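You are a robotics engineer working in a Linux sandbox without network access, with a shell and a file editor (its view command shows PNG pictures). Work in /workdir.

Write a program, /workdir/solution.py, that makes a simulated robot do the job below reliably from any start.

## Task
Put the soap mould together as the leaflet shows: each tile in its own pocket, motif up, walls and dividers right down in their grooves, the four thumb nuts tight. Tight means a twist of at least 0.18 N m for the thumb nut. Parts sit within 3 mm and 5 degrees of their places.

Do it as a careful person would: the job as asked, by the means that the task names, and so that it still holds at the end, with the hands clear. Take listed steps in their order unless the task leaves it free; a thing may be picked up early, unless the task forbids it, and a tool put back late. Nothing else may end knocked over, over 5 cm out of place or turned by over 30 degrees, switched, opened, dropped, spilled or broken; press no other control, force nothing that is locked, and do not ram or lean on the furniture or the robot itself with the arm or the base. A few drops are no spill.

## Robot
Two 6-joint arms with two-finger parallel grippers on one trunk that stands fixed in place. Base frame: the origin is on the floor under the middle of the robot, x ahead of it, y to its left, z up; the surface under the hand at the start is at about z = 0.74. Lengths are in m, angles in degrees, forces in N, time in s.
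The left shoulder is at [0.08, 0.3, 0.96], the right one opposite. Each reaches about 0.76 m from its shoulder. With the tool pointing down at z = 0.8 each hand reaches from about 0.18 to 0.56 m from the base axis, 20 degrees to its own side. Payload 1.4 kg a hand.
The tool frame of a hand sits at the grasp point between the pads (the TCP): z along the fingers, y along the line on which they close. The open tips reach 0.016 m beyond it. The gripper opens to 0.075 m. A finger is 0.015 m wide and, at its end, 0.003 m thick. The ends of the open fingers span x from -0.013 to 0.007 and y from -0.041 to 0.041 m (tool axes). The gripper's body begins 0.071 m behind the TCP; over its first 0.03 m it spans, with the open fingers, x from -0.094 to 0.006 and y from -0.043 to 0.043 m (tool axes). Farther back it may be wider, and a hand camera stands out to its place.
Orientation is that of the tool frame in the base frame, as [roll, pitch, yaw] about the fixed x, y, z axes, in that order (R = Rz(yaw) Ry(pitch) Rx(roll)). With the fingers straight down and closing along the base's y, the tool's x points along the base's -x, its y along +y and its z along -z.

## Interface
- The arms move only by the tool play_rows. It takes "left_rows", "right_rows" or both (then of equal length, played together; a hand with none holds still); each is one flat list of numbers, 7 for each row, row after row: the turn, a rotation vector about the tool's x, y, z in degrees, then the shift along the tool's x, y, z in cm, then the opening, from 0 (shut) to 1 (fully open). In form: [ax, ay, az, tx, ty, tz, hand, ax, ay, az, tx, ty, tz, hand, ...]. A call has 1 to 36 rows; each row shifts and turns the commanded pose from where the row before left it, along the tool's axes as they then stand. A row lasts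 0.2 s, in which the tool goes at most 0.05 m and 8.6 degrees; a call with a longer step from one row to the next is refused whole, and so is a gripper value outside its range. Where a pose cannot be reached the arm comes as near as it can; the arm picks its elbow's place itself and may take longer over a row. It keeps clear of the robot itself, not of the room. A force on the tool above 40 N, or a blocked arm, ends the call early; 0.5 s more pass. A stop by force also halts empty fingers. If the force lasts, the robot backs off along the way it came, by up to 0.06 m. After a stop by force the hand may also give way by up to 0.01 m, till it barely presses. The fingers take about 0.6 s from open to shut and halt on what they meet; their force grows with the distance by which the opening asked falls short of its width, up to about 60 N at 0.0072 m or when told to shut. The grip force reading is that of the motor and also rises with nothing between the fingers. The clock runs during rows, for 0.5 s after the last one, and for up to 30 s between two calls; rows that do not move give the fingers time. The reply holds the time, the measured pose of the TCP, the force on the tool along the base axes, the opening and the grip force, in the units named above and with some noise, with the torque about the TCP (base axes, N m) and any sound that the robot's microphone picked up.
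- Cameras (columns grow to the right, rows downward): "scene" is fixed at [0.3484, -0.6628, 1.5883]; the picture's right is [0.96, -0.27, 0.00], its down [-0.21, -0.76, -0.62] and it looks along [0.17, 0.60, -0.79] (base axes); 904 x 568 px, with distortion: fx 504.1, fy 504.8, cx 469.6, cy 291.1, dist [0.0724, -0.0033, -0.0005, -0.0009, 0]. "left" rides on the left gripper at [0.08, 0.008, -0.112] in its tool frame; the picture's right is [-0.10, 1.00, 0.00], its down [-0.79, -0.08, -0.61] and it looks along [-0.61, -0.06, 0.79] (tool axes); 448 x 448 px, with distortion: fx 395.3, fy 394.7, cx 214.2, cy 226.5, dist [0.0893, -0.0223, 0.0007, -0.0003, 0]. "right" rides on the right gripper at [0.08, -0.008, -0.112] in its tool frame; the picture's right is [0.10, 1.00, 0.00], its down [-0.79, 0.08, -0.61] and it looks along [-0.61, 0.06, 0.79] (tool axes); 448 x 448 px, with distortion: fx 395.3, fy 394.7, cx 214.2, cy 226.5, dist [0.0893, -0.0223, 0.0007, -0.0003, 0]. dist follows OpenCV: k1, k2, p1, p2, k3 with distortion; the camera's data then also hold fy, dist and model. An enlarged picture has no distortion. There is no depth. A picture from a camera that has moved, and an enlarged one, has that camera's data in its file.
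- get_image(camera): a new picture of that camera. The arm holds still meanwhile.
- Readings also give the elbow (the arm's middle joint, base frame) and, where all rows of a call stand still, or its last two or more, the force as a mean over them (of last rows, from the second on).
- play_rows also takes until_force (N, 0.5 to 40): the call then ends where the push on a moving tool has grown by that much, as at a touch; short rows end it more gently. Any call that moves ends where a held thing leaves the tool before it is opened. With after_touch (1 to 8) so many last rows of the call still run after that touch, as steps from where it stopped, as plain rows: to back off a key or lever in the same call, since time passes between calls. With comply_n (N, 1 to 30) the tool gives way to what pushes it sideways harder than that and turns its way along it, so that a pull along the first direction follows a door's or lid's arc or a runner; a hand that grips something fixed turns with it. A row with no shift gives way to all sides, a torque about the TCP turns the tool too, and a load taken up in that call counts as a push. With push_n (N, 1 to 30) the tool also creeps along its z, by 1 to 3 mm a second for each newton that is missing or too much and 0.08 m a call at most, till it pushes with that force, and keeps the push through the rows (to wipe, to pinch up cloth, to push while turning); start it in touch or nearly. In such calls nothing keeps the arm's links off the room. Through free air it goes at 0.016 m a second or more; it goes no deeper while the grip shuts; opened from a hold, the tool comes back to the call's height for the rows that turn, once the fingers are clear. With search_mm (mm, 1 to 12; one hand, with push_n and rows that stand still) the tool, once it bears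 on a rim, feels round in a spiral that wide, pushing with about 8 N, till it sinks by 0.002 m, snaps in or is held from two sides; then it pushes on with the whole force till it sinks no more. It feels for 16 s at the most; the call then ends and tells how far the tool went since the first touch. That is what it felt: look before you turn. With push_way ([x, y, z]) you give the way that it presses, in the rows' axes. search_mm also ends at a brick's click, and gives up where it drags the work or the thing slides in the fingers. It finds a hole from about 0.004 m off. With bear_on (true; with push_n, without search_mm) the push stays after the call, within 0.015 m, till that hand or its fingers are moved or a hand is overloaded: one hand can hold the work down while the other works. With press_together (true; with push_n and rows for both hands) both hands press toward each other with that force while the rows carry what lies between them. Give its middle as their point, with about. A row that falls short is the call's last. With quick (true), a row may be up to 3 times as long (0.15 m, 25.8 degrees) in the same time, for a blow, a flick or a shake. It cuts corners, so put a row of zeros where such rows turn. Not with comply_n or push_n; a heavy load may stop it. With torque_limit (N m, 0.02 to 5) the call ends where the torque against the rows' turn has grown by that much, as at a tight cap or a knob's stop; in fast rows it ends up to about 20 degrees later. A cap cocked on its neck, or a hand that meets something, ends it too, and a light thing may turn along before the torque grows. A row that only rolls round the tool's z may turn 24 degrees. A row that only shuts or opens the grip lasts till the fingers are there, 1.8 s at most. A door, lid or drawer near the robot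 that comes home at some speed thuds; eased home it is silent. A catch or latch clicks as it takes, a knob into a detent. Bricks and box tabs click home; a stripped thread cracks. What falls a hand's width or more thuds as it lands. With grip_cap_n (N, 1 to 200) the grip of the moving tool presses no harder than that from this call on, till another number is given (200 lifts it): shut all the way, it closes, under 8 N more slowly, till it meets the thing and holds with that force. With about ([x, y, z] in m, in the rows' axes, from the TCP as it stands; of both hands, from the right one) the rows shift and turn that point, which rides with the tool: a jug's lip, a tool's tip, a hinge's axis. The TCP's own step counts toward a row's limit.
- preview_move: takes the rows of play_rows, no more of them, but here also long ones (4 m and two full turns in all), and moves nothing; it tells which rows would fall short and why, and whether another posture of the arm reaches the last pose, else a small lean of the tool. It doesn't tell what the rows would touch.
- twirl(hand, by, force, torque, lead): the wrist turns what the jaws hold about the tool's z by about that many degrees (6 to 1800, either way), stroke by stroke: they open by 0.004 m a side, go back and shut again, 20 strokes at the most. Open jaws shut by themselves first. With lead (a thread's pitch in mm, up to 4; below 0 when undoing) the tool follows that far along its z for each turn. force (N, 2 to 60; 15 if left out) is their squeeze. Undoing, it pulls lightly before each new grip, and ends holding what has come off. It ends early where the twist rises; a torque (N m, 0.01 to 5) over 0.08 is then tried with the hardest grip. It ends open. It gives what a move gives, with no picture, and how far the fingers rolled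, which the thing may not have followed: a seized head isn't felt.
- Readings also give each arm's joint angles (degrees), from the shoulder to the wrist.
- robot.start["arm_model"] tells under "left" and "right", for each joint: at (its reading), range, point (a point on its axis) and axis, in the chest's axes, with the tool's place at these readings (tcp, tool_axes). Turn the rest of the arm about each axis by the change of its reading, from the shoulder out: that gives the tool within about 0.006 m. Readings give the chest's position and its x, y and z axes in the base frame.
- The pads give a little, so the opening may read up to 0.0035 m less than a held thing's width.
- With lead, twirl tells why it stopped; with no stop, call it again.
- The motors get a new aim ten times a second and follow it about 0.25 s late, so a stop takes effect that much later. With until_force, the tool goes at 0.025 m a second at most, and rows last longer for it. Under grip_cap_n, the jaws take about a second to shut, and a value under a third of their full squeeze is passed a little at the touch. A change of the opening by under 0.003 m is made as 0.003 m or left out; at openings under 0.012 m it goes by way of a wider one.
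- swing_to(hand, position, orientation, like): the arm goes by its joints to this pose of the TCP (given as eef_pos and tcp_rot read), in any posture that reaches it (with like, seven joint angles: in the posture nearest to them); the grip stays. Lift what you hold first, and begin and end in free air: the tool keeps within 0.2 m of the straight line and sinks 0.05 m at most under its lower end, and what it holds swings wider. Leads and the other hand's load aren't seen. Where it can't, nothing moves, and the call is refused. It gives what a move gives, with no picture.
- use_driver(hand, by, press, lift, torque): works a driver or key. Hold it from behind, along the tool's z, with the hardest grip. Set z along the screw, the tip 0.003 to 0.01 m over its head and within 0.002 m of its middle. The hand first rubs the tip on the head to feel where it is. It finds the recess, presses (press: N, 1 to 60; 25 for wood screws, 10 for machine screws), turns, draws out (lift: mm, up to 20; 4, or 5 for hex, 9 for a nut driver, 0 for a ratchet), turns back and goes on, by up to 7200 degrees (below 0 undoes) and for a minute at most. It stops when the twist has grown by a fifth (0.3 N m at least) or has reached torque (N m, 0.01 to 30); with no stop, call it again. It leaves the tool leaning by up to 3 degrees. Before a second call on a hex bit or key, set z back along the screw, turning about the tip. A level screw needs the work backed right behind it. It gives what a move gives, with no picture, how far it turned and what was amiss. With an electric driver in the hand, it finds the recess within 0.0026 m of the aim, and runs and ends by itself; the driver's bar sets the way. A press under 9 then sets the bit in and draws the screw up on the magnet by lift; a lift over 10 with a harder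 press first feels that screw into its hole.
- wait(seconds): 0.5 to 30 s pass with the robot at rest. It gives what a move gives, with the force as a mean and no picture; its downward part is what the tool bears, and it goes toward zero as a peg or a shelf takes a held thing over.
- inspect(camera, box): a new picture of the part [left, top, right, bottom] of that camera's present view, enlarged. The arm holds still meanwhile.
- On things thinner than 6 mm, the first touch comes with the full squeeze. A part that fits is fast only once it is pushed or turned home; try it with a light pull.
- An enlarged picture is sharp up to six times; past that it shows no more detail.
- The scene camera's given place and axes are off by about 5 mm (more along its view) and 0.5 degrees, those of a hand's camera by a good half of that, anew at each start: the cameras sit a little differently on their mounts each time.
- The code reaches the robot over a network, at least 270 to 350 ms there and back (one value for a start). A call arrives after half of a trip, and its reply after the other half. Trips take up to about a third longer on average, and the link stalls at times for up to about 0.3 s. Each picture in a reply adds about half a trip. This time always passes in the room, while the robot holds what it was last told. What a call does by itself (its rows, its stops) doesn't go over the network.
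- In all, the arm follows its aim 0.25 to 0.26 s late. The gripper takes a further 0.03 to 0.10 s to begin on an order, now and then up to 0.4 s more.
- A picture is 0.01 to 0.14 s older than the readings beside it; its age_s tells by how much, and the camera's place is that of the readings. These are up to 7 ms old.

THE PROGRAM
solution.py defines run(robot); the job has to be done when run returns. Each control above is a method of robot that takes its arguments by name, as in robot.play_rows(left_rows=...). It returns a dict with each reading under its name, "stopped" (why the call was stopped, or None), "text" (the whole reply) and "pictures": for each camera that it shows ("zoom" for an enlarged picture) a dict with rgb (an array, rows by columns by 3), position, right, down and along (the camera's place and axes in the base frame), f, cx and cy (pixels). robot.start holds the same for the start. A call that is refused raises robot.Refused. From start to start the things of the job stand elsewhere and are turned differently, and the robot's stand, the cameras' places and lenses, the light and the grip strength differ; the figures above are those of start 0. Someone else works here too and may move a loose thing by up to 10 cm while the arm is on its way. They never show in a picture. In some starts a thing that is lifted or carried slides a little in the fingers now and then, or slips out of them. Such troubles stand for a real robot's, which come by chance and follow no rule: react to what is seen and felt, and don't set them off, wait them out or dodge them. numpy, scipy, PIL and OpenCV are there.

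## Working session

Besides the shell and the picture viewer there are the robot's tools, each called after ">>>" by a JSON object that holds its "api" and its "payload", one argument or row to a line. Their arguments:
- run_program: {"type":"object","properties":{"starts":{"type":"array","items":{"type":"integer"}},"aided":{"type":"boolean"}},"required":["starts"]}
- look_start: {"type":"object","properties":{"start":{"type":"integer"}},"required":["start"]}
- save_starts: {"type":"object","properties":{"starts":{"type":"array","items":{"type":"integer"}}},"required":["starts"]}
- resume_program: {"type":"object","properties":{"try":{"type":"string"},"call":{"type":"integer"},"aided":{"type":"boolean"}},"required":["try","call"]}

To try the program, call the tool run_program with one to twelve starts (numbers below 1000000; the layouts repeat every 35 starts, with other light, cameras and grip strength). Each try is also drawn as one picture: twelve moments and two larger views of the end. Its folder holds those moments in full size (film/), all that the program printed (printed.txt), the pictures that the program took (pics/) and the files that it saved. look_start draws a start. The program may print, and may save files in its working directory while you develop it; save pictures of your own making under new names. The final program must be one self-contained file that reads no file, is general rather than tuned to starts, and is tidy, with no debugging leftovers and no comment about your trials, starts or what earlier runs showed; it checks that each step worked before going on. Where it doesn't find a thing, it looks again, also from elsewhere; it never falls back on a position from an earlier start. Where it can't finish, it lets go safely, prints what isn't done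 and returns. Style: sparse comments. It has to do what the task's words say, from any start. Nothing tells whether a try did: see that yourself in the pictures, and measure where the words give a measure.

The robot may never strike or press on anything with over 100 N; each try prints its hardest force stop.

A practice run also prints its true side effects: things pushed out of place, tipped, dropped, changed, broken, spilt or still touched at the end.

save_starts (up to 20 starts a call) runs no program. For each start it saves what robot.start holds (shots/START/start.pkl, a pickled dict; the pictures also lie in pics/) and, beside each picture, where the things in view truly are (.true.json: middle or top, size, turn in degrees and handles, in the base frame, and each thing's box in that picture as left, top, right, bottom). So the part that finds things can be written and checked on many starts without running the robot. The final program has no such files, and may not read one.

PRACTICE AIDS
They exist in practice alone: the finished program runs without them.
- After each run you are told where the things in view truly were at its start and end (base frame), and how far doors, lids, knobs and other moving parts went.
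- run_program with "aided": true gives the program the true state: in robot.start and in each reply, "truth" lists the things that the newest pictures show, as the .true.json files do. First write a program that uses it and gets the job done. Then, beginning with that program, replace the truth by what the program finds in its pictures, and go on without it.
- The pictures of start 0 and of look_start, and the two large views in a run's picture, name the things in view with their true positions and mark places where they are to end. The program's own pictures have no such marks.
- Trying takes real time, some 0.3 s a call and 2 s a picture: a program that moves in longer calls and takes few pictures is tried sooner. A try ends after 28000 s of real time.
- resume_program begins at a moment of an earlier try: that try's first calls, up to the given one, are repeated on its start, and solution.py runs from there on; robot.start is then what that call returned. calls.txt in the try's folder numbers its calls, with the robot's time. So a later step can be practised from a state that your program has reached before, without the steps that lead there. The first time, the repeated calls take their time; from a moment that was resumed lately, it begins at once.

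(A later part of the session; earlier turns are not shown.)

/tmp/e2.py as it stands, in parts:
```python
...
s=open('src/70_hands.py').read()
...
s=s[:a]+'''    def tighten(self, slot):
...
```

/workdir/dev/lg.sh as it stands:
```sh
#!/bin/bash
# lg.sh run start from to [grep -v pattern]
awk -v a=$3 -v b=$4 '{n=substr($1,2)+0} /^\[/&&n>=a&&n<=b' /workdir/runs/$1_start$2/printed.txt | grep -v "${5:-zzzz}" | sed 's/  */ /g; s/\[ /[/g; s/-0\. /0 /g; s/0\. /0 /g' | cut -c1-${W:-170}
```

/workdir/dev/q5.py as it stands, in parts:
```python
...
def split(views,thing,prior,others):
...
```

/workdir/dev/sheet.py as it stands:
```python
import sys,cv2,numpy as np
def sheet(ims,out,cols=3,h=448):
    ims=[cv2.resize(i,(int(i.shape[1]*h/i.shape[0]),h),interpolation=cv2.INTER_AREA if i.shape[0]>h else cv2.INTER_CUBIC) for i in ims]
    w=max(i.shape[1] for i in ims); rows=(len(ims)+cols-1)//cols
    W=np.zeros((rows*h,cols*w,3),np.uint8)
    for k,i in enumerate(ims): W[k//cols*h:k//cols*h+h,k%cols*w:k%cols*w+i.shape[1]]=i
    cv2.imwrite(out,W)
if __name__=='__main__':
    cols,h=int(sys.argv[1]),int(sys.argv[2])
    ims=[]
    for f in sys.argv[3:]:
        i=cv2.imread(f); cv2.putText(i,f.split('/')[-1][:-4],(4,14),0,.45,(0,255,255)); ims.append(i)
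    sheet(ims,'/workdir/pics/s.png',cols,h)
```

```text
                                                                                                                                                                                                                                                                                                                                                                                                                                                                                                                                                                                                                                                                                                                                                                                                                                                                                                                                                                                                                                                                                                                                                                                                                                                                                                                                                                                                                                                                                                                                                                                                                                                                                                                                                                                                                                                                                                                                                                                                                                                                                                                                                                                    .

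start 99: the program ran to its end; ended at 7290 s after 2732 calls; force stops 0; side effects: none; picture: runs/040_start99/film.png
truly, at the start (base frame, m): mould base middle [0.505, -0.061, 0.786], turned -90.0 degrees; pink motif tile middle [0.509, -0.421, 0.747], turned 169.0 degrees; yellow motif tile middle [0.365, -0.466, 0.747], turned -90.0 degrees; teal motif tile middle [0.56, -0.299, 0.747], turned -171.0 degrees; purple motif tile middle [0.375, -0.268, 0.747], turned -98.0 degrees; orange motif tile middle [0.513, -0.534, 0.747], turned 36.0 degrees; blue motif tile middle [0.385, -0.38, 0.747], turned 140.0 degrees; long wall middle [0.322, 0.253, 0.765], turned -93.0 degrees; end wall middle [0.533, 0.273, 0.765], turned 95.0 degrees; cross divider middle [0.684, 0.155, 0.771], turned -84.0 degrees; clamp bar middle [0.711, -0.416, 0.745], turned -3.0 degrees; long wall middle [0.38, 0.243, 0.765], turned 89.0 degrees; end wall middle [0.44, 0.221, 0.765], turned -109.0 degrees; cross divider middle [0.724, 0.16, 0.771], turned -84.0 degrees; clamp bar middle [0.692, -0.076, 0.745], turned 101.0 degrees; long divider middle [0.645, 0.151, 0.771], turned -84.0 degrees
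truly, at the end (base frame, m): mould base middle [0.424, -0.035, 0.786], turned -94.0 degrees; pink motif tile middle [0.467, 0.019, 0.762], turned 86.0 degrees; yellow motif tile middle [0.463, -0.037, 0.762], turned -94.0 degrees; teal motif tile middle [0.458, -0.095, 0.762], turned -94.0 degrees; purple motif tile middle [0.39, 0.024, 0.762], turned -94.0 degrees; orange motif tile middle [0.386, -0.032, 0.762], turned 86.0 degrees; blue motif tile middle [0.381, -0.09, 0.762], turned 86.0 degrees; long wall middle [0.34, -0.03, 0.785], turned -94.0 degrees; end wall middle [0.431, 0.054, 0.785], turned 176.0 degrees; cross divider middle [0.423, -0.064, 0.785], turned -4.0 degrees; clamp bar middle [0.711, -0.416, 0.745], turned -3.0 degrees; long wall middle [0.508, -0.041, 0.785], turned 86.0 degrees; end wall middle [0.418, -0.124, 0.785], turned -4.0 degrees; cross divider middle [0.706, 0.153, 0.771], turned -88.0 degrees; clamp bar middle [0.692, -0.076, 0.745], turned 101.0 degrees; long divider middle [0.425, -0.035, 0.785], turned -94.0 degrees
668 5345s] > return_rack
[2668 5345s] > search
[2731 5460s]   found LOST ['cross divider']
Trouble: the cross divider is nowhere to be seen
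[2731 5460s] > recover
Not done: cross divider is not in its place; bar is not in its place; bar is not in its place; nut is not in its place; nut is not in its place; nut is not in its place; nut is not in its place
[2732 5465s] END 12 done; MB 265 cpu 933
                                                                                                                                                                                                                                                                                                                                                                                                                                                                                                                                                                                                                                                                                                                                                                                                                                                                                                                                                                                                                                                                                                                                                                                                                                                                                                                                                                                                                                                                                                                                                                                                                                                                                                                                                                                                                                                                                                                                                                                                                                                                                                                                                                                    .

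start 73: the program ran to its end; ended at 7069 s after 2435 calls; force stops 2, the hardest at 42 N; side effects: none; picture: runs/040_start73/film.png
truly, at the start (base frame, m): mould base middle [0.63, -0.091, 0.786], turned -146.0 degrees; pink motif tile middle [0.498, -0.418, 0.747], turned 82.0 degrees; yellow motif tile middle [0.423, -0.521, 0.747], turned -168.0 degrees; teal motif tile middle [0.512, -0.315, 0.747], turned -91.0 degrees; purple motif tile middle [0.416, -0.299, 0.747], turned -74.0 degrees; orange motif tile middle [0.512, -0.511, 0.747], turned -99.0 degrees; blue motif tile middle [0.378, -0.392, 0.747], turned -103.0 degrees; long wall middle [0.371, 0.293, 0.765], turned -84.0 degrees; end wall middle [0.498, 0.21, 0.765], turned 93.0 degrees; cross divider middle [0.657, 0.198, 0.771], turned -94.0 degrees; clamp bar middle [0.604, -0.379, 0.745], turned -99.0 degrees; long wall middle [0.434, 0.19, 0.765], turned 93.0 degrees; end wall middle [0.54, 0.174, 0.765], turned -88.0 degrees; cross divider middle [0.696, 0.195, 0.771], turned -94.0 degrees; clamp bar middle [0.775, -0.339, 0.745], turned 9.0 degrees; long divider middle [0.617, 0.201, 0.771], turned -94.0 degrees
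truly, at the end (base frame, m): mould base middle [0.44, -0.052, 0.786], turned -94.0 degrees; pink motif tile middle [0.483, 0.002, 0.762], turned 86.0 degrees; yellow motif tile middle [0.48, -0.054, 0.762], turned -94.0 degrees; teal motif tile middle [0.475, -0.112, 0.762], turned -94.0 degrees; purple motif tile middle [0.405, 0.008, 0.762], turned -94.0 degrees; orange motif tile middle [0.402, -0.049, 0.762], turned -94.0 degrees; blue motif tile middle [0.398, -0.106, 0.762], turned -94.0 degrees; long wall middle [0.357, -0.046, 0.785], turned -94.0 degrees; end wall middle [0.447, 0.037, 0.785], turned 176.0 degrees; cross divider middle [0.439, -0.08, 0.785], turned -4.0 degrees; clamp bar middle [0.604, -0.379, 0.745], turned -99.0 degrees; long wall middle [0.524, -0.058, 0.785], turned 86.0 degrees; end wall middle [0.434, -0.14, 0.785], turned -4.0 degrees; cross divider middle [0.694, 0.198, 0.771], turned -96.0 degrees; clamp bar middle [0.775, -0.339, 0.745], turned 9.0 degrees; long divider middle [0.441, -0.051, 0.785], turned -94.0 degrees
ck
[2434 6149s] > bring cross divider(0.765,0.616,0.740,-133) slot cross divider
Trouble: no hand can bring the cross divider to its place
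[2434 6149s] > recover
Not done: cross divider is not in its place; bar is not in its place; bar is not in its place; nut is not in its place; nut is not in its place; nut is not in its place; nut is not in its place
[2435 6153s] END 12 done; MB 261 cpu 1517
                                                                                                                                                                                                                                                                                                                                                                                                                                                                                                                                                                                                                                                                                                                                                                                                                                                                                                                                                                                                                                                                                                                                                                                                                                                                                                                                                                                                                                                                                                                                                                                                                                                                                                                                                                                                                                                                                                                                                                                                                                                                                                                                                                                    .

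start 83: the program ran to its end; ended at 1996 s after 1091 calls; force stops 0; side effects: none; picture: runs/040_start83/film.png
truly, at the start (base frame, m): mould base middle [0.585, 0.02, 0.786], turned -9.0 degrees; pink motif tile middle [0.472, -0.322, 0.747], turned -66.0 degrees; yellow motif tile middle [0.333, -0.492, 0.747], turned -111.0 degrees; teal motif tile middle [0.519, -0.191, 0.747], turned -106.0 degrees; purple motif tile middle [0.399, -0.135, 0.747], turned 1.0 degrees; orange motif tile middle [0.449, -0.499, 0.747], turned 41.0 degrees; blue motif tile middle [0.358, -0.331, 0.747], turned -87.0 degrees; long wall middle [0.333, 0.254, 0.765], turned -92.0 degrees; end wall middle [0.441, 0.293, 0.765], turned 99.0 degrees; cross divider middle [0.633, 0.265, 0.771], turned -84.0 degrees; clamp bar middle [0.661, -0.464, 0.745], turned 121.0 degrees; long wall middle [0.39, 0.293, 0.765], turned 90.0 degrees; end wall middle [0.503, 0.282, 0.765], turned -98.0 degrees; cross divider middle [0.672, 0.269, 0.771], turned -84.0 degrees; clamp bar middle [0.661, -0.234, 0.745], turned 100.0 degrees; long divider middle [0.593, 0.261, 0.771], turned -84.0 degrees
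truly, at the end (base frame, m): mould base middle [0.436, -0.007, 0.786], turned 6.0 degrees; pink motif tile middle [0.376, 0.025, 0.762], turned 6.0 degrees; yellow motif tile middle [0.431, 0.031, 0.762], turned 6.0 degrees; teal motif tile middle [0.489, 0.037, 0.762], turned 7.0 degrees; purple motif tile middle [0.384, -0.052, 0.762], turned 7.0 degrees; orange motif tile middle [0.44, -0.046, 0.762], turned -174.0 degrees; blue motif tile middle [0.497, -0.04, 0.762], turned 6.0 degrees; long wall middle [0.445, -0.091, 0.785], turned 6.0 degrees; end wall middle [0.525, 0.003, 0.785], turned 96.0 degrees; cross divider middle [0.464, -0.003, 0.785], turned -84.0 degrees; clamp bar middle [0.332, -0.02, 0.815], turned -83.0 degrees; long wall middle [0.427, 0.076, 0.785], turned -174.0 degrees; end wall middle [0.348, -0.017, 0.785], turned -84.0 degrees; cross divider middle [0.408, -0.01, 0.785], turned -83.0 degrees; clamp bar middle [0.54, 0.004, 0.815], turned 97.0 degrees; long divider middle [0.436, -0.007, 0.785], turned 7.0 degrees
e grew by the amount asked; the commanded pose is now the measured one
[1087 2588s] TEXT ["right joints allow a turn about the tool's z of: [180.0, -60.0]", 'stopped in row 5 (right hand): the torque grew by the amount asked; the commanded pose is now the measured one']
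[1087 2588s]   twist 0.45 [0.01, -0.02, -0.09] w 23.2 54.0
The mould is put together.
[1091 2593s] END 19 done; MB 249 cpu 137
                                                                                                                                                                                                                                                                                                                                                                                                                                                                                                                                                                                                                                                                                                                                                                                                                                                                                                                                                                                                                                                                                                                                                                                                                                                                                                                                                                                                                                                                                                                                                                                                                                                                                                                                                                                                                                                                                                                                                                                                                                                                                                                                                                                    .

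start 90: the program ran to its end; ended at 1149 s after 698 calls; force stops 3, the hardest at 46 N; side effects: sm end0 is still touched; picture: runs/040_start90/film.png
truly, at the start (base frame, m): mould base middle [0.569, 0.03, 0.786], turned -95.0 degrees; pink motif tile middle [0.494, -0.315, 0.747], turned -164.0 degrees; yellow motif tile middle [0.373, -0.408, 0.747], turned -32.0 degrees; teal motif tile middle [0.507, -0.173, 0.747], turned -69.0 degrees; purple motif tile middle [0.402, -0.172, 0.747], turned -80.0 degrees; orange motif tile middle [0.512, -0.459, 0.747], turned -133.0 degrees; blue motif tile middle [0.407, -0.315, 0.747], turned -85.0 degrees; long wall middle [0.389, 0.329, 0.765], turned -83.0 degrees; end wall middle [0.487, 0.349, 0.765], turned 93.0 degrees; cross divider middle [0.639, 0.273, 0.771], turned -105.0 degrees; clamp bar middle [0.654, -0.232, 0.745], turned -93.0 degrees; long wall middle [0.448, 0.341, 0.765], turned 92.0 degrees; end wall middle [0.527, 0.35, 0.765], turned -93.0 degrees; cross divider middle [0.678, 0.263, 0.771], turned -105.0 degrees; clamp bar middle [0.718, -0.2, 0.745], turned -89.0 degrees; long divider middle [0.601, 0.283, 0.771], turned -105.0 degrees
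truly, at the end (base frame, m): mould base middle [0.471, 0.013, 0.786], turned -84.0 degrees; pink motif tile middle [0.503, 0.075, 0.762], turned -83.0 degrees; yellow motif tile middle [0.509, 0.018, 0.762], turned -84.0 degrees; teal motif tile middle [0.515, -0.039, 0.762], turned -83.0 degrees; purple motif tile middle [0.426, 0.066, 0.762], turned -83.0 degrees; orange motif tile middle [0.433, 0.01, 0.762], turned -84.0 degrees; blue motif tile middle [0.439, -0.048, 0.762], turned -84.0 degrees; long wall middle [0.388, 0.004, 0.785], turned -83.0 degrees; end wall middle [0.395, -0.239, 0.86], turned -74.0 degrees; cross divider middle [0.639, 0.273, 0.771], turned -105.0 degrees; clamp bar middle [0.654, -0.232, 0.745], turned -93.0 degrees; long wall middle [0.553, 0.022, 0.785], turned 97.0 degrees; end wall middle [0.527, 0.35, 0.765], turned -93.0 degrees; cross divider middle [0.678, 0.263, 0.771], turned -105.0 degrees; clamp bar middle [0.718, -0.2, 0.745], turned -89.0 degrees; long divider middle [0.601, 0.283, 0.771], turned -105.0 degrees
: there is no place for the end wall
Not done: end wall is not in its place; end wall is not in its place; long divider is not in its place; cross divider is not in its place; cross divider is not in its place; bar is not in its place; bar is not in its place; nut is not in its place; nut is not in its place; nut is not in its place; nut is not in its place
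[698 1261s] END 8 done; MB 250 cpu 86
                                                                                                                                                                                                                                                                                                                                                                                                                                                                                                                                                                                                                                                                                                                                                                                                                                                                                                                                                                                                                                                                                                                                                                                                                                                                                                                                                                                                                                                                                                                                                                                                                                                                                                                                                                                                                                                                                                                                                                                                                                                                                                                                                                                    .

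start 96: the program ran to its end; ended at 6403 s after 2336 calls; force stops 0; side effects: none; picture: runs/040_start96/film.png
truly, at the start (base frame, m): mould base middle [0.602, 0.016, 0.786], turned -134.0 degrees; pink motif tile middle [0.495, -0.279, 0.747], turned -94.0 degrees; yellow motif tile middle [0.446, -0.445, 0.747], turned -120.0 degrees; teal motif tile middle [0.593, -0.227, 0.747], turned -96.0 degrees; purple motif tile middle [0.399, -0.251, 0.747], turned 58.0 degrees; orange motif tile middle [0.511, -0.352, 0.747], turned -97.0 degrees; blue motif tile middle [0.372, -0.341, 0.747], turned -90.0 degrees; long wall middle [0.386, 0.327, 0.765], turned -84.0 degrees; end wall middle [0.505, 0.372, 0.765], turned 89.0 degrees; cross divider middle [0.647, 0.293, 0.771], turned -87.0 degrees; clamp bar middle [0.603, -0.377, 0.745], turned 88.0 degrees; long wall middle [0.443, 0.336, 0.765], turned 86.0 degrees; end wall middle [0.535, 0.331, 0.765], turned -91.0 degrees; cross divider middle [0.687, 0.295, 0.771], turned -87.0 degrees; clamp bar middle [0.758, -0.334, 0.745], turned -40.0 degrees; long divider middle [0.607, 0.291, 0.771], turned -87.0 degrees
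truly, at the end (base frame, m): mould base middle [0.448, 0.013, 0.786], turned -93.0 degrees; pink motif tile middle [0.49, 0.067, 0.762], turned -93.0 degrees; yellow motif tile middle [0.487, 0.011, 0.762], turned -93.0 degrees; teal motif tile middle [0.483, -0.047, 0.762], turned -93.0 degrees; purple motif tile middle [0.413, 0.072, 0.762], turned 87.0 degrees; orange motif tile middle [0.41, 0.015, 0.762], turned -93.0 degrees; blue motif tile middle [0.406, -0.043, 0.762], turned -93.0 degrees; long wall middle [0.531, 0.007, 0.785], turned 87.0 degrees; end wall middle [0.443, -0.077, 0.785], turned -4.0 degrees; cross divider middle [0.446, -0.016, 0.785], turned 177.0 degrees; clamp bar middle [0.603, -0.377, 0.745], turned 88.0 degrees; long wall middle [0.364, 0.017, 0.785], turned -93.0 degrees; end wall middle [0.453, 0.101, 0.785], turned 177.0 degrees; cross divider middle [0.557, 0.349, 0.771], turned -76.0 degrees; clamp bar middle [0.758, -0.334, 0.745], turned -40.0 degrees; long divider middle [0.448, 0.012, 0.785], turned -93.0 degrees
s] > return_rack
[2273 4689s] > search
[2335 4847s]   found LOST ['rack', 'cross divider']
Trouble: the cross divider is nowhere to be seen
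[2335 4847s] > recover
Not done: cross divider is not in its place; bar is not in its place; bar is not in its place; nut is not in its place; nut is not in its place; nut is not in its place; nut is not in its place
[2336 4853s] END 12 done; MB 268 cpu 955
                                                                                                                                                                                                                                                                                                                                                                                                                                                                                                                                                                                                                                                                                                                                                                                                                                                                                                                                                                                                                                                                                                                                                                                                                                                                                                                                                                                                                                                                                                                                                                                                                                                                                                                                                                                                                                                                                                                                                                                                                                                                                                                                                                                    .
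```

```bash
cd /workdir; python dev/sum.py 040 '*' 900
```

```text
040_start70 search@43 drag_base@76 yR4 lose orange@116x2 !pick the orange is not where it was@116 search@117 oR4 pR4 tR4 pR5 bR3 lwL5 lwL8 ewL4 ewL5 ldL5 cdL4 slide@441 cdL4 slide@478 bR4 slide@520 bR5 nL4 T@590 !tighten the left arm cannot reach there@595 search@597 T@605 !tighten the left arm cannot reach there@608 search@610 T@618 !tighten the left arm cannot reach there@622 search@624 T@632 !tighten the left arm cannot reach there@636 search@638 T@644 q nR4 T@738 STOP  the held thing left the too@799 q nL4 T@838 nL3 T@902 The mould is put together. END 19 done; MB 287 cpu 132 2392s 

040_start73 search@34 PUT@77x5 drag_base@148 STOP  the held thing left the too@156 !drag_base stopped in row 22 (right hand): the held thi@156 search@159 lose base@166 drag_base@166 lose yellow@180x2 !pick the yellow is not where it was@180 search@181 yR4 !pick the hand does not get down to the orange@221 search@222 oR4 pR5 tR3 pR3 bR4 lwL6 lwL0 STOP  the held thing left the too@416 !place the long wall slipped out of the fingers@416 lose long wall@416 search@416 lwL5 ewL6 ewL4 slide@513 lose long divider@526 !pick the long divider is not where it was@526 search@527 lose rack@549 search@577 lose long divider@642 !pick the long divider is not where it was@642 search@643 lose cross divider@681x2 lose nut@695x2 search@695x18 lose long divider@1811 !pick the long divider is not where it was@1811 search@1812 lose long divider@1834 lose cross divider@1834x3 hand_over@1864 lose long divider@1868 !pick the  

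040_start76 search@32 PUT@76x6 STOP  the held thing left the too@156 !put_down the nut slipped out of the fingers@156 lose nut@156 search@156 drag_base@209 yR4 oR4 pR4 tR5 pR6 bR5 lwL5 lwL5 ewL6 PUT@466 !pick the hand does not get down to the end wall@482 search@483 lose bar@498 ewR4 ldL5 cdL5 slide@628 cdL6 slide@676 bR7 bR5 nR4 T@789 q nR3 T@867 q nR3 T@972 q search@1028x15 Not done: nut is not in its place END 18 done; MB 264 cpu 636 4425s 

040_start78 search@33 PUT@103x2 STOP  the held thing left the too@123 !put_down the nut slipped out of the fingers@123 lose nut@123 search@123 lose purple@136 lose blue@146 lose yellow@146x2 yR3 pR4 tR4 PUT@255 bR4 PUT@295 pR4 PUT@337 STOP  the held thing left the too@338 !put_down the orange slipped out of the fingers@338 lose orange@338 search@338 PUT@354 oR5 lwL7 PUT@433 lwR5 ewL4 ewL5 ldL5 cdL5 cdL5 STOP  the held thing left the too@642 !pick the bar slipped out of the fingers@642 lose bar@642 search@643 bR6 slide@681 bR6 nR4 T@756 q nL4 T@823 STOP  the held thing left the too@866 q nR4 T@904 STOP  the held thing left the too@951 !tighten a nut does not get tight@992 search@993 T@999 q search@1020 lose base@1026 lose nut@1043 search@1071x7 Not done: nut is not in its place END 18 done; MB 273 cpu 613 3801s 

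040_start83 search@36 PUT@75x5 drag_base@149x2 yR4 oR3 pR6 tR5 pR3 bR4 lwL4 lwL5 ewL5 ewL8 STOP  the force on the tool chang@441 !place the end wall is not where it should be@456 ewL0 !place the end wall is not where it should be@459 ewL0 !place the end wall is not where it should be@462 PUT@463 !put_down the end wall is not where it should be@465 PUT@467 !put_down the left arm cannot reach there@469 PUT@471 ewL5 ldL5 PUT@541 slide@548 cdL2 STOP  the force on the tool chang@579 cdL4 slide@625 bR6 slide@670 bR5 nR3 T@741 nR4 T@816 q nL5 T@924 q nR4 T@1008 q The mould is put together. END 19 done; MB 249 cpu 137 2593s 

040_start84 search@35 PUT@76 drag_base@83 PUT@104 drag_base@110x2 oR3 pR4 tR0 STOP  the held thing left the too@186 !place the teal slipped out of the fingers@186 lose teal@186 search@187 bR0 STOP  the held thing left the too@204 !place the blue slipped out of the fingers@204 lose blue@204 search@205 tR3 bR3 pL0 STOP  the held thing left the too@271 !place the purple slipped out of the fingers@271 lose purple@271 search@272 pL3 lose yellow@304x2 !pick the yellow is not where it was@304 search@305 yR4 lwL7 lwL5 ewL5 ewL5 ldL4 cdL4 slide@522 lose rack@534 !slide the rack is not where it was@534 search@535 lose cross divider@544 !pick the cross divider is not where it was@544 search@545 slide@595 search@606x31 Not done: cross divider is not in its place; bar is not in its place;  END 12 done; MB 260 cpu 862 5002s 

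040_start90 search@32 PUT@66x3 drag_base@106 yR4 !place the right arm cannot reach there@143 search@146 PUT@153 yR5 oR4 pR10 !place the right arm cannot reach there@256 search@259 PUT@266 pR4 tR4 pR5 bR3 lwL8 lwL5 ewL4 STOP  the force on the tool chang@477 !place the end wall does not go home@518 ewL9 STOP  the force on the tool passe@553x2 !place the end wall does not go home@564 PUT@567 STOP  the force on the tool passe@568 !put_down stopped in row 12 (left hand): the force on t@568 PUT@577 !put_down the end wall is not where it should be@579 PUT@582 !put_down the end wall is not where it should be@584 PUT@590 !put_down the end wall is not where it should be@592 PUT@598 !put_down the end wall is not where it should be@600 PUT@603 !put_down the end wall is not where it should be@605 PUT@611 !put_down the end wall is not where it should be@613 PUT@619 !put_down the end wall is not where it should be 

040_start91 search@32 PUT@74x3 drag_base@118 yR6 oR4 pR6 tR4 pR5 bR4 lwL5 lwL5 ewL5 ewL4 !pick the left arm cannot reach there@436 search@438 !pick the left arm cannot reach there@448 search@448 !pick the left arm cannot reach there@456 search@456 !pick the left arm cannot reach there@464 search@464 !pick the left arm cannot reach there@472 search@473 !pick the left arm cannot reach there@481 search@482 !pick the left arm cannot reach there@490 search@490 !pick the left arm cannot reach there@498 search@498 !pick the left arm cannot reach there@506 search@506 ldL6 slide@547 cdL6 cdL0 !place the cross divider is not where it should be@606 cdL0 !place the cross divider is not where it should be@612 cdL0 !place the cross divider is not where it should be@618 PUT@620 !put_down the cross divider is not where it should be@622 PUT@623 !put_down the cross divider is not where it should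 be@625 PUT@626 !put_d 

040_start96 search@33 lose nut@61 !pick the nut is not where it was@61 search@62 PUT@78x2 drag_base@101 yR6 oR4 pR3 tR3 pR8 bR3 lwL6 lwL4 ewL4 ewL5 !pick the left arm cannot reach there@408 search@408 !pick the left arm cannot reach there@418 search@418 !pick the left arm cannot reach there@426 search@426 !pick the left arm cannot reach there@434 search@434 !pick the left arm cannot reach there@442 search@442 !pick the hand does not get down to the long divider@460 search@461 !pick the left arm cannot reach there@472 search@472 !pick the hand does not get down to the long divider@488 search@489 ldL4 slide@521 cdL6 lose cross divider@569 !pick the cross divider is not where it was@569 search@570 slide@618 search@627x13 slide@1424 lose cross divider@1433 !pick the cross divider is not where it was@1433 search@1434 slide@1480 lose rack@1482 !slide the rack is not where it was@1482 search@1483x14 Not do 

040_start99 search@34 PUT@68 lose nut@77x2 !pick the nut is not where it was@77 search@78 PUT@94x2 drag_base@114 yR6 oR4 pR4 !place the right arm cannot reach there@213 search@215 PUT@222 pR7 tR3 pR10 bR3 lwL6 lwL5 ewL6 ewL5 slide@485 ldL7 cdL5 slide@564 lose rack@576 !slide the rack is not where it was@576 search@577 slide@627 search@634x34 Not done: cross divider is not in its place; bar is not in its place;  END 12 done; MB 265 cpu 933 5465s 
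```

```bash
cd /workdir && W=230 bash dev/lg.sh 040 99 564 700 | grep -v "watch\|misfit\|TEXT" | head -24; echo; W=230 bash dev/lg.sh 040 84 522 610 | grep -v "watch\|misfit\|TEXT" | head -30; cat dev/fs.sh
```

```text
[564 1032s] > bring cross divider(0.625,0.162,0.746,-93) slot cross divider
[564 1033s] > slide left rack(0.584,0.164,0.740,-93) (-0.005,0.054,0.057,2) (-0.094,0.030,0.000,0) 
[567 1037s] fit sight 0.66/219 base 0.00/0 [0 0 0 0 0 -0.]|rack 0.83/114 [1.8 3.6 0 0 0 0 ] [-0.2 0.9 1.7 0.2 0 0 ]
[569 1039s] fit sight 0.68/226 base 0.00/0 [0 0 0 0 0 -0.]|rack 0.86/122 [0.5 1. 0 0 0 0 ] [-0.3 1.3 2. -0.1 0 0 ]
[571 1040s] fit sight 0.68/234 base 0.00/0 [0 0 0 0 0 -0.]|rack 0.87/125 [0.5 -1.1 0 0 0 -0.1] [-0.2 -1. -1.1 0 0.1 0 ]
[576 1045s] fit sight 0.56/191 base 0.00/0 [0 0 0 0 0 -0.]|rack 0.45/97 [0.1 2.8 0 0 0 4.4] [0 -0.5 -1.7 0.1 0 0 ]
[576 1045s] > lose rack(0.494,0.192,0.740,-93)
[576 1045s] !! in slide the rack is not where it was
[576 1045s] > recover
[577 1046s] > search
[627 1137s] found rack(0.504,0.190,0.740,91) LOST ['cross divider']
[627 1137s] > return_rack
[627 1138s] > slide left rack(0.504,0.190,0.740,91) (0.013,0.032,0.036,177) (0.171,-0.060,0.000,3) 
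[629 1143s] fit sight 0.70/324 base 0.00/0 [0 0 0 0 0 -0.]|rack 0.70/324 [1.5 1.8 0 0 0 -0.1] [0.2 -0.4 -1. 0.3 0 0 ]
[631 1149s] play left 26 pos [632.72 160.34 774.72] off [1.17 -4.55 -0.73] [-1.8 -0.5 -0.8] F [-5.5, 1.1, 8.5] w 0.0
[634 1151s] fit sight 0.74/335 rack 0.74/335 [-5.7 -2.1 0 0 0 -1.7] [-0.2 0.4 1.9 -0.2 0 0 ]
[634 1151s] > search
[694 1249s] found LOST ['cross divider']
[694 1249s] > recover
[694 1249s] > return_rack
[694 1249s] > search

[522 936s] > bring cross divider(0.679,0.354,0.746,-59) slot cross divider
[522 938s] > slide left rack(0.644,0.333,0.740,-59) (-0.007,0.056,0.056,-13) (-0.096,-0.031,0.000,0) 
[525 944s] fit sight 0.76/256 rack 0.90/124 [-2.3 4.7 0 0 0 -0.6] [0.4 -0.5 -1.9 0 -0.1 0.1]
[527 946s] fit sight 0.74/256 rack 0.85/130 [-0.7 0.8 0 0 0 0.1] [0.4 0.9 1.1 0 -0.1 0.1]
[529 947s] fit sight 0.73/257 rack 0.86/127 [-0.9 0.9 0 0 0 0.2] [0.5 0.8 0.9 0 0 0 ]
[534 954s] fit sight 0.52/328 base 0.00/0 [0 0 0 0 0 0.]|rack 0.32/123 [11.4 2.5 0 0 0 18.5]|nut 0.63/41 [-2. 1.4 0 0 0 0 ] [-0.3 -0.1 0.8 -0.1 0.1 0.1]
[534 954s] > lose rack(0.551,0.309,0.740,-60)
[534 954s] !! in slide the rack is not where it was
[534 954s] > recover
[535 955s] > search
[541 964s] found rack(0.568,0.301,0.740,139) cross divider(0.591,0.329,0.764,-41) LOST []
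[541 964s] > pick left cross divider(0.591,0.329,0.764,-41) cost 0.8 lean 0 tilt 15 at 15 open 23
[543 967s] fit sight 0.71/325 nut 0.00/0 [0 0 0 0 0 -0.]|rack 0.89/175 [1.1 0 0 0 0 0.4] [-0.1 0 -0.1 0.4 0.1 -0.1]
[544 968s] fit sight 0.68/334 nut 0.00/0 [0 0 0 0 0 -0.]|rack 0.89/175 [0.1 0.1 0 0 0 0 ] [-0.1 0.1 0 0.1 0.1 0 ]
[544 968s] > lose cross divider(0.604,0.318,0.764,-41)
[544 968s] !! in pick the cross divider is not where it was
[544 968s] > recover
[545 969s] > search
[595 1067s] found LOST ['cross divider']
[595 1067s] > return_rack
[595 1068s] > slide left rack(0.566,0.301,0.740,139) (0.014,0.013,0.036,146) (0.009,0.184,0.000,-16) 
[597 1074s] fit sight 0.75/352 base 0.00/0 [0 0 0 0 0 0.]|nut 0.00/0 [0 0 0 0 0 -0.]|rack 0.75/352 [1.2 -0.8 0 0 0 0.5] [0.1 0 -0.1 0.3 0 0 ]
[599 1075s] fit sight 0.76/356 base 0.00/0 [0 0 0 0 0 0.]|nut 0.00/0 [0 0 0 0 0 -0.]|rack 0.76/356 [0.1 0.1 0 0 0 0 ] [0.1 -0.4 -1.4 0.2 0 0 ]
[601 1077s] fit sight 0.75/351 base 0.00/0 [0 0 0 0 0 0.]|nut 0.00/0 [0 0 0 0 0 -0.]|rack 0.75/351 [0.4 0.1 0 0 0 0 ] [0.1 -0.2 0 0.1 0 0 ]
[603 1079s] play left 15 pos [615.48 322.61 776.15] off [-0.8 -6.73 0.14] [-2.3 -0.1 0 ] F [-4.1, -1.9, 8.1] w 0.0
[606 1081s] fit sight 0.75/354 rack 0.75/354 [-7.2 1.2 0 0 0 9.9] [-0.4 0.6 3.4 -0.4 -0.1 0 ]
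[606 1081s] > search
#!/bin/bash
# fs.sh cols h run start n1 n2 ... : sheet of fit pictures
c=$1; h=$2; d=/workdir/runs/$3_start$4/fits; shift 4
python /workdir/dev/sheet.py $c $h $(for n in "$@"; do ls $d/$(printf %04d $n)_*; done)
```

```bash
cd /workdir && python dev/sheet.py 3 400 runs/040_start99/fits/0571* runs/040_start99/fits/0576* runs/040_start99/fits/0629* runs/040_start84/fits/0529* runs/040_start84/fits/0534* runs/040_start84/fits/0544*
```

```text
(no output)
```

View /workdir/pics/s.png

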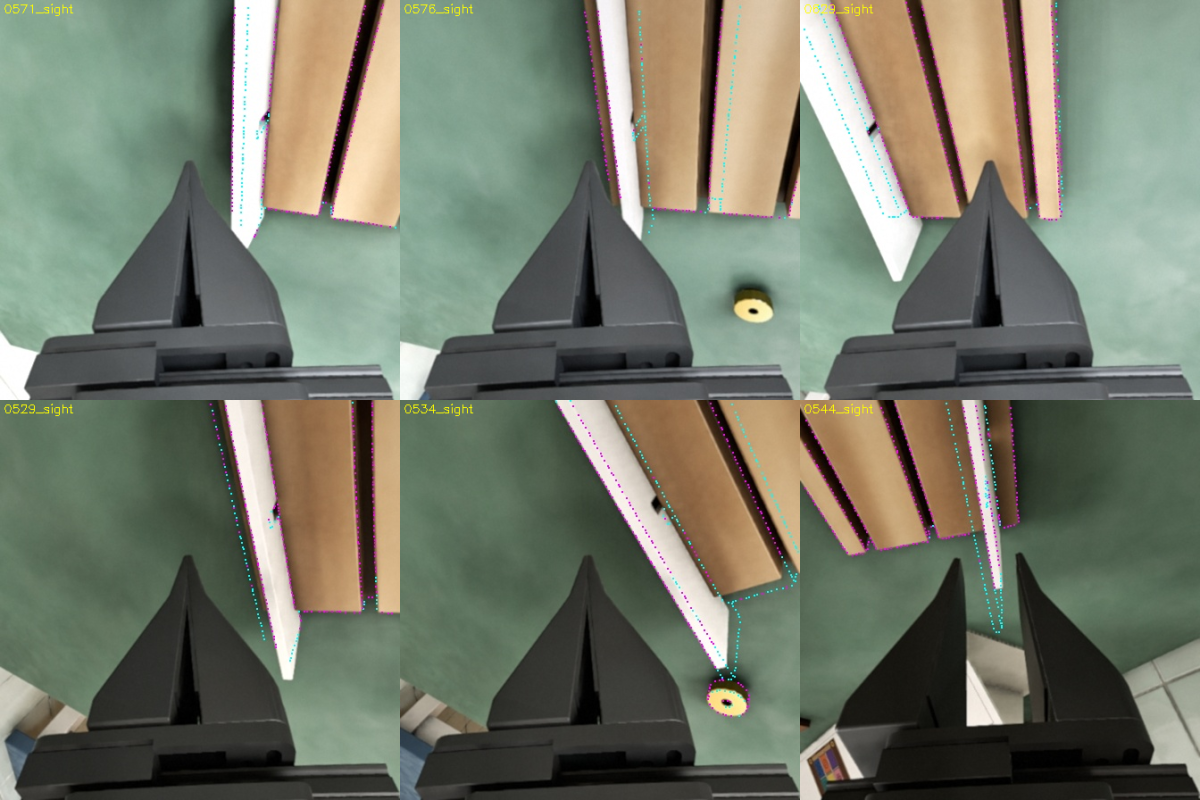

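```bash
cd /workdir && W=200 bash dev/lg.sh 040 91 425 450 | grep -v "watch\|misfit\|TEXT" | head -14; echo;  W=200 bash dev/lg.sh 040 91 506 626 | grep -v "TEXT\|fit sight" | sed 's/|base.*//' | grep -v "^\[5[0-9][0-9] .*fit watch" | head -50
```

```text
[433 770s] > pick left long divider(0.601,0.340,0.746,-95) cost 1.2 lean 4 tilt 5 at -1 open 24
[436 774s] fit sight 0.80/455 rack 0.76/147 [-0.6 4.4 0 0 0 -0.1]|nut 0.00/0 [0 0 0 0 0 0.] [0 -0.5 0.9 -0.1 0 0 ]
[436 774s] !! in pick the left arm cannot reach there
[436 774s] > recover
[438 775s] > search
[444 784s] found LOST []
[444 784s] > pick left long divider(0.603,0.340,0.746,-94) cost 2.1 lean 4 tilt 0 at 1 open 24
[446 786s] fit sight 0.82/490 rack 0.72/151 [1.6 2.4 0 0 0 -0.6]|nut 0.00/0 [0 0 0 0 0 -0.] [0.1 -0.3 1. 0 0.1 0 ]
[448 788s] fit sight 0.87/523 rack 0.87/130 [1.8 2.4 0 0 0 -0.3]|nut 0.00/0 [0 0 0 0 0 -0.] [1. -1.5 1.7 0 -0.1 -0.1]
[448 788s] !! in pick the left arm cannot reach there
[448 788s] > recover
[448 788s] > search

[506 860s] !! in pick the left arm cannot reach there
[506 860s] > recover
[506 860s] > search
[512 872s] found LOST []
[512 872s] > pick left long divider(0.603,0.339,0.746,-95) cost 4.4 lean 4 tilt 25 at 6 open 24
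[524 886s] > place left slot long divider (0.000,0.000,0.020,180)
[531 904s] misfit [-2.3 0.8 54.3 -0.3 -0.4 0.1] xy 2.3 z 53.7..54.8
[534 908s] misfit [0.6 -1.4 55. -0.2 0.1 0.1] xy 1.5 z 54.8..55.3
[537 911s] misfit [-0.7 0.4 55.4 0 0 -0.1] xy 0.7 z 55.3..55.5
[540 917s] misfit [-0.4 -0.5 47.5 -0.2 0 -0.1] xy 0.6 z 47.5..47.5
[543 927s] misfit [-1.1 -0.5 1.6 0.2 1.5 -0.2] xy 1.1 z -0.7..4.0
[547 933s] misfit [-0.2 -0.4 0 -0.4 0.4 -0.2] xy 0.7 z -0.6..0.7
[547 933s] > bring cross divider(0.648,0.333,0.746,-95) slot cross divider
[547 935s] > slide left rack(0.647,0.332,0.740,-95) (-0.014,0.015,0.057,176) (-0.150,-0.019,0.000,0) 
[559 953s] > pick left cross divider(0.502,0.315,0.746,-95) cost 0.7 lean 0 tilt 10 at 16 open 23
[567 961s] > place left slot cross divider (-0.029,0.000,0.020,90)
[574 979s] misfit [1.6 0.4 58.1 0.4 -0.4 0.4] xy 1.6 z 57.5..58.7
[577 983s] misfit [-2. -0.8 53.4 -0.1 0.2 0.2] xy 2.1 z 53.2..53.6
[580 988s] misfit [1.7 0.7 54.2 0.3 0.1 0 ] xy 1.7 z 54.0..54.4
[583 993s] misfit [-0.4 0.3 48.2 -0.1 -0.2 0.1] xy 0.4 z 48.0..48.5
[586 1002s] misfit [2.9 -0.5 0.5 -0.7 0.4 0.1] xy 2.9 z -0.1..1.1
[590 1009s] misfit [-0.2 -0.6 3. 0.1 0.3 -0.1] xy 0.7 z 2.6..3.4
[590 1009s] > pick left cross divider(0.543,0.310,0.746,-95) cost 1.0 lean 4 tilt 10 at 16 open 24
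[602 1020s] > place left slot cross divider (0.029,0.000,0.020,90)
[606 1033s] fit watch 0.73/1570 cross divider 0.34/265 [8.8 0.4 -1.8 -0.1 -1.1 0 ]
[606 1033s] fit watch 0.66/1664 cross divider 0.15/264 [37.4 0.2 -53.2 -0.1 6.1 0 ]
[606 1033s] !! in place the cross divider is not where it should be
[606 1033s] > recover
[608 1039s] > place left slot cross divider (0.029,0.000,0.020,90)
[612 1045s] fit watch 0.75/1472 cross divider 0.35/211 [9.2 1.1 -2.3 -0.4 -1.6 -0.4]
[612 1046s] fit watch 0.75/1514 cross divider 0.43/202 [9.3 0.8 -19.2 -0.3 -0.7 -0.2]
[612 1046s] !! in place the cross divider is not where it should be
[612 1046s] > recover
[614 1051s] > place left slot cross divider (0.029,0.000,0.020,90)
[618 1058s] fit watch 0.75/1495 cross divider 0.32/220 [8.7 0.7 -2. -0.4 -1.6 -0.4]
[618 1058s] fit watch 0.75/1469 cross divider 0.35/199 [9.2 0.3 -21.5 -0.1 -1. -0.2]
[618 1058s] !! in place the cross divider is not where it should be
[618 1058s] > recover
[620 1063s] > put_down left (0.410,0.323,0.740,83)
[622 1068s] fit watch 0.13/135 cross divider 0.13/135 [3. 0.2 0.4 -0.1 -1.1 -0.1]
[622 1068s] fit watch 0.09/107 cross divider 0.09/107 [16.7 0.2 -19.4 0 -1. 0 ]
[622 1068s] !! in put_down the cross divider is not where it should be
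[622 1068s] > recover
[623 1070s] > put_down left (0.394,0.328,0.740,71)
[625 1072s] fit watch 0.14/133 cross divider 0.14/133 [3.8 0.6 -0.6 -0.1 0.3 0 ]
[625 1072s] fit watch 0.13/104 cross divider 0.13/104 [26.4 0.1 -21.7 -0.1 5.5 -0.1]
[625 1072s] !! in put_down the cross divider is not where it should be
[625 1072s] > recover
[626 1073s] > put_down left (0.404,0.324,0.740,80)
```

```bash
cd /workdir && ls runs/040_start91/fits | awk '$1>="0590" && $1<"0610"' | tr '\n' ' '; python dev/sheet.py 2 330 runs/040_start91/fits/0597* runs/040_start91/fits/0606* runs/040_start83/fits/0456* runs/040_start83/fits/0459* runs/040_start90/fits/0480* runs/040_start90/fits/0518* 2>&1 | tail -1; W=130 bash dev/lg.sh 040 83 420 475 | grep -v "TEXT\|fit sight" | sed 's/|base.*//' | head -40
```

```text
0590_watch.jpg 0593_sight.jpg 0595_sight.jpg 0597_sight.jpg 0606_watch.jpg AttributeError: 'NoneType' object has no attribute 'shape'
[422 719s] > place left slot end wall (-0.089,0.000,0.020,-90)
[424 726s] fit watch 0.74/605 end wall 0.80/72 [2.7 0.3 -2.6 -0.2 -0.8 0.1]
[426 729s] fit watch 0.75/647 end wall 0.82/121 [-1.4 0.3 1.4 0 0.7 0 ]
[426 729s] misfit [-2.4 0.8 60 0.5 1.1 0.4] xy 2.5 z 58.4..61.6
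[428 732s] fit watch 0.73/599 end wall 0.80/94 [-0.5 0.3 -0.3 -0.1 -0.7 -0.2]
[428 732s] misfit [-0.6 0.3 53.2 -0.3 -0.9 -0.2] xy 0.6 z 52.0..54.5
[430 736s] fit watch 0.71/604 end wall 0.79/103 [-2.5 0.1 3. 0.1 1.6 0.2]
[430 736s] misfit [-3.3 0.7 47.9 0.1 1.5 0.3] xy 3.3 z 45.9..49.9
[432 742s] fit watch 0.71/597 end wall 0.69/93 [1.1 0.1 2.1 -0.1 0.3 -0.3]
[432 742s] misfit [-0.6 -0.3 50.9 -0.3 0.5 -0.6] xy 1.1 z 50.3..51.6
[434 756s] fit watch 0.71/574 end wall 0.72/95 [1.7 -0.2 -1.2 0.1 -6.6 0.2]
[434 756s] misfit [3.2 0.8 43.2 0.1 -7. -0.2] xy 3.8 z 33.5..52.8
[436 762s] fit watch 0.70/657 end wall 0.81/119 [-0.2 0.5 0.9 0.4 -0.1 -0.3]
[436 762s] misfit [-2.3 -0.5 49.8 0.4 0.3 0.1] xy 2.3 z 49.5..50.2
[438 769s] fit watch 0.70/595 end wall 0.78/114 [0 0.3 1.6 0.2 -0.9 -0.1]
[438 769s] misfit [1.1 1.1 49.1 0.2 -0.6 0.2] xy 1.4 z 48.2..50.0
[440 786s] fit watch 0.70/579 end wall 0.70/115 [0.2 0.8 -0.6 0.2 -0.2 0.2]
[440 786s] misfit [-2. 0.1 42.9 -0.4 0.2 -0.1] xy 2.0 z 42.6..43.2
[441 792s] STOPPED play_rows stopped in row 6 (left hand): the force on the tool changed by as much as was asked; the commanded po
[442 793s] fit watch 0.67/607 end wall 0.65/122 [0 0.1 -0.8 0 -2. 0.1]
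[442 793s] misfit [-4.5 0.1 33. -0.2 -1. 0 ] xy 4.5 z 31.6..34.4
[444 798s] fit watch 0.67/596 end wall 0.59/103 [-0.2 0.5 1.9 -0.2 2.5 -0.2]
[444 798s] misfit [0.8 -0.9 45.2 -0.4 2.5 0 ] xy 0.9 z 41.7..48.7
[446 801s] fit watch 0.66/554 end wall 0.59/98 [0 -0.1 0.1 0 -0.8 0.1]
[446 801s] misfit [0.1 0.1 45.9 0.4 -0.8 0.1] xy 0.3 z 44.7..47.1
[447 810s] play left 16 pos [339.45 -40.79 831. ] off [0.96 1.1 -14.32] [0 -0.1 -0.1] F [0.4, -2.5, 7.5] w 11.6
[448 812s] fit watch 0.64/529 end wall 0.49/98 [-0.1 -0.1 0 0.1 -0.8 0.1]
[448 812s] misfit [-1.4 2.5 32.8 0.3 -0.9 0.2] xy 2.7 z 31.5..34.1
[449 824s] play left 16 pos [338.54 -40.9 832.35] off [0.89 1.99 0.18] [0.5 0 0.3] F [2.9, -2.6, 8.9] w 11.6
[450 826s] fit watch 0.65/545 end wall 0.63/118 [0.1 -0.2 -1.3 0.1 -2.1 0 ]
[450 826s] misfit [-2.6 1.3 31.8 0.2 -1.7 0.3] xy 2.7 z 29.5..34.1
[451 836s] play left 16 pos [337.43 -41.74 831.42] off [-0.54 3.18 -0.89] [0.6 -0.3 -0.1] F [-1.1, 3.2, 8.0] w 11.6
[452 838s] fit watch 0.64/500 end wall 0.48/73 [0.2 -0.3 -1.3 0 -2.2 0 ]
[452 838s] misfit [-3.3 1. 29.6 0.5 -1.7 0 ] xy 3.3 z 27.2..31.9
[453 848s] play left 16 pos [335.89 -40.43 831.03] off [-1.61 5.7 -0.06] [1.9 0.2 0.3] F [3.7, -1.5, 8.8] w 11.6
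[454 849s] fit watch 0.66/523 end wall 0.60/100 [-0.2 0.4 1.1 -0.2 0.7 -0.2]
[454 849s] misfit [-5.9 0.5 31.3 -0.1 2.5 0.3] xy 6.0 z 27.9..34.7
[456 861s] fit watch 0.62/582 end wall 0.42/105 [0 0.6 0.6 -0.2 2.5 0.1]
[456 861s] fit watch 0.64/541 end wall 0.42/93 [9.3 0.7 10.7 -0.2 -4.1 0 ]
[456 861s] !! in place the end wall is not where it should be
```

```bash
cd /workdir && python dev/sheet.py 3 420 runs/040_start83/fits/0426* runs/040_start83/fits/0440* runs/040_start83/fits/0454* runs/040_start91/fits/0597* ; cp pics/s.png /tmp/a.png; python dev/sheet.py 1 420 runs/040_start91/fits/0606*; python -c "
import cv2,numpy as np
a=cv2.imread('/tmp/a.png'); b=cv2.imread('pics/s.png'); a[420:,420:420+b.shape[1]]=b; cv2.imwrite('pics/s.png',a)"
```

```text
(no output)
```

View /workdir/pics/s.png

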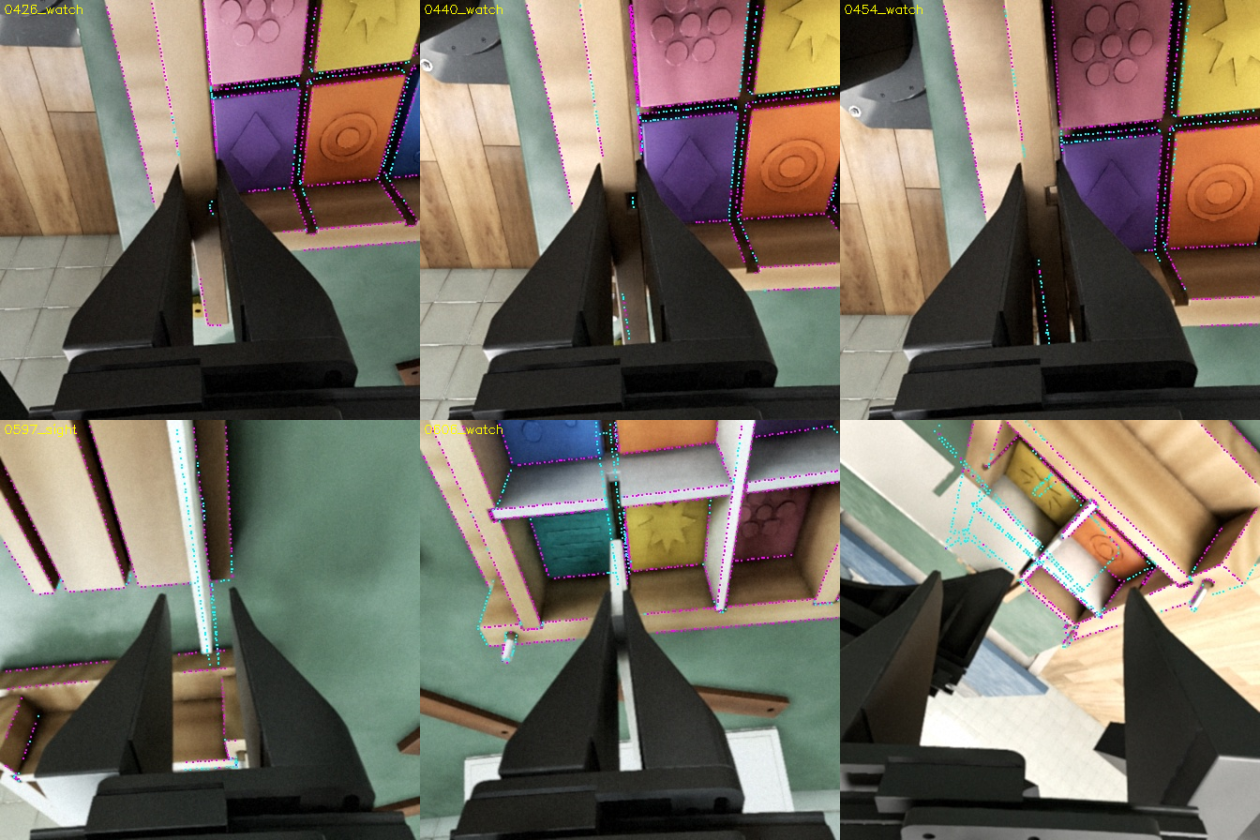

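```bash
cd /workdir && cat dev/ck.py; ls runs/040_start83/ck | sort -n | awk '$1+0>400 && $1+0<480' | tr '\n' ' '; echo; for s in 70 73 76 78 83 84 90 91 96 99; do python - <<EOF
import re
n=0;last=None;out=[]
for l in open('/workdir/runs/040_start$s/printed.txt'):
    if '> place' in l: last=l.split('slot ')[1].split('(')[0].strip()+'@'+l[1:l.index(' ')]
    elif '> ' in l: last=None
    elif 'fit watch' in l and last:
        k=len(re.findall(r'\] \[',l)); 
        if k<2: out.append(last)
        last=None
print($s,out)
EOF
done
```

```text
from core import *
exec(open('/workdir/dev/debug.py').read().replace('Fit.refine=refine','').replace('Rig.play=play',''))
def ck(run,start,n): return restore(f'/workdir/runs/{run}_start{start}/ck/{n}.pkl',None)
def xy(T): return '(%.3f,%.3f,%.3f,%.0f)'%(T[0,3],T[1,3],T[2,3],yaw_of(T)/DEG)
408.pkl 422.pkl 457.pkl 460.pkl 463.pkl 467.pkl 471.pkl 
70 []
73 []
76 ['pink@286', 'purple@335', 'blue@356', 'end wall@442']
78 ['nut@812']
83 ['yellow@179', 'purple@284', 'end wall@422', 'end wall@457', 'end wall@460', 'end wall@488']
84 ['pink@164']
90 []
91 []
96 []
99 []
```

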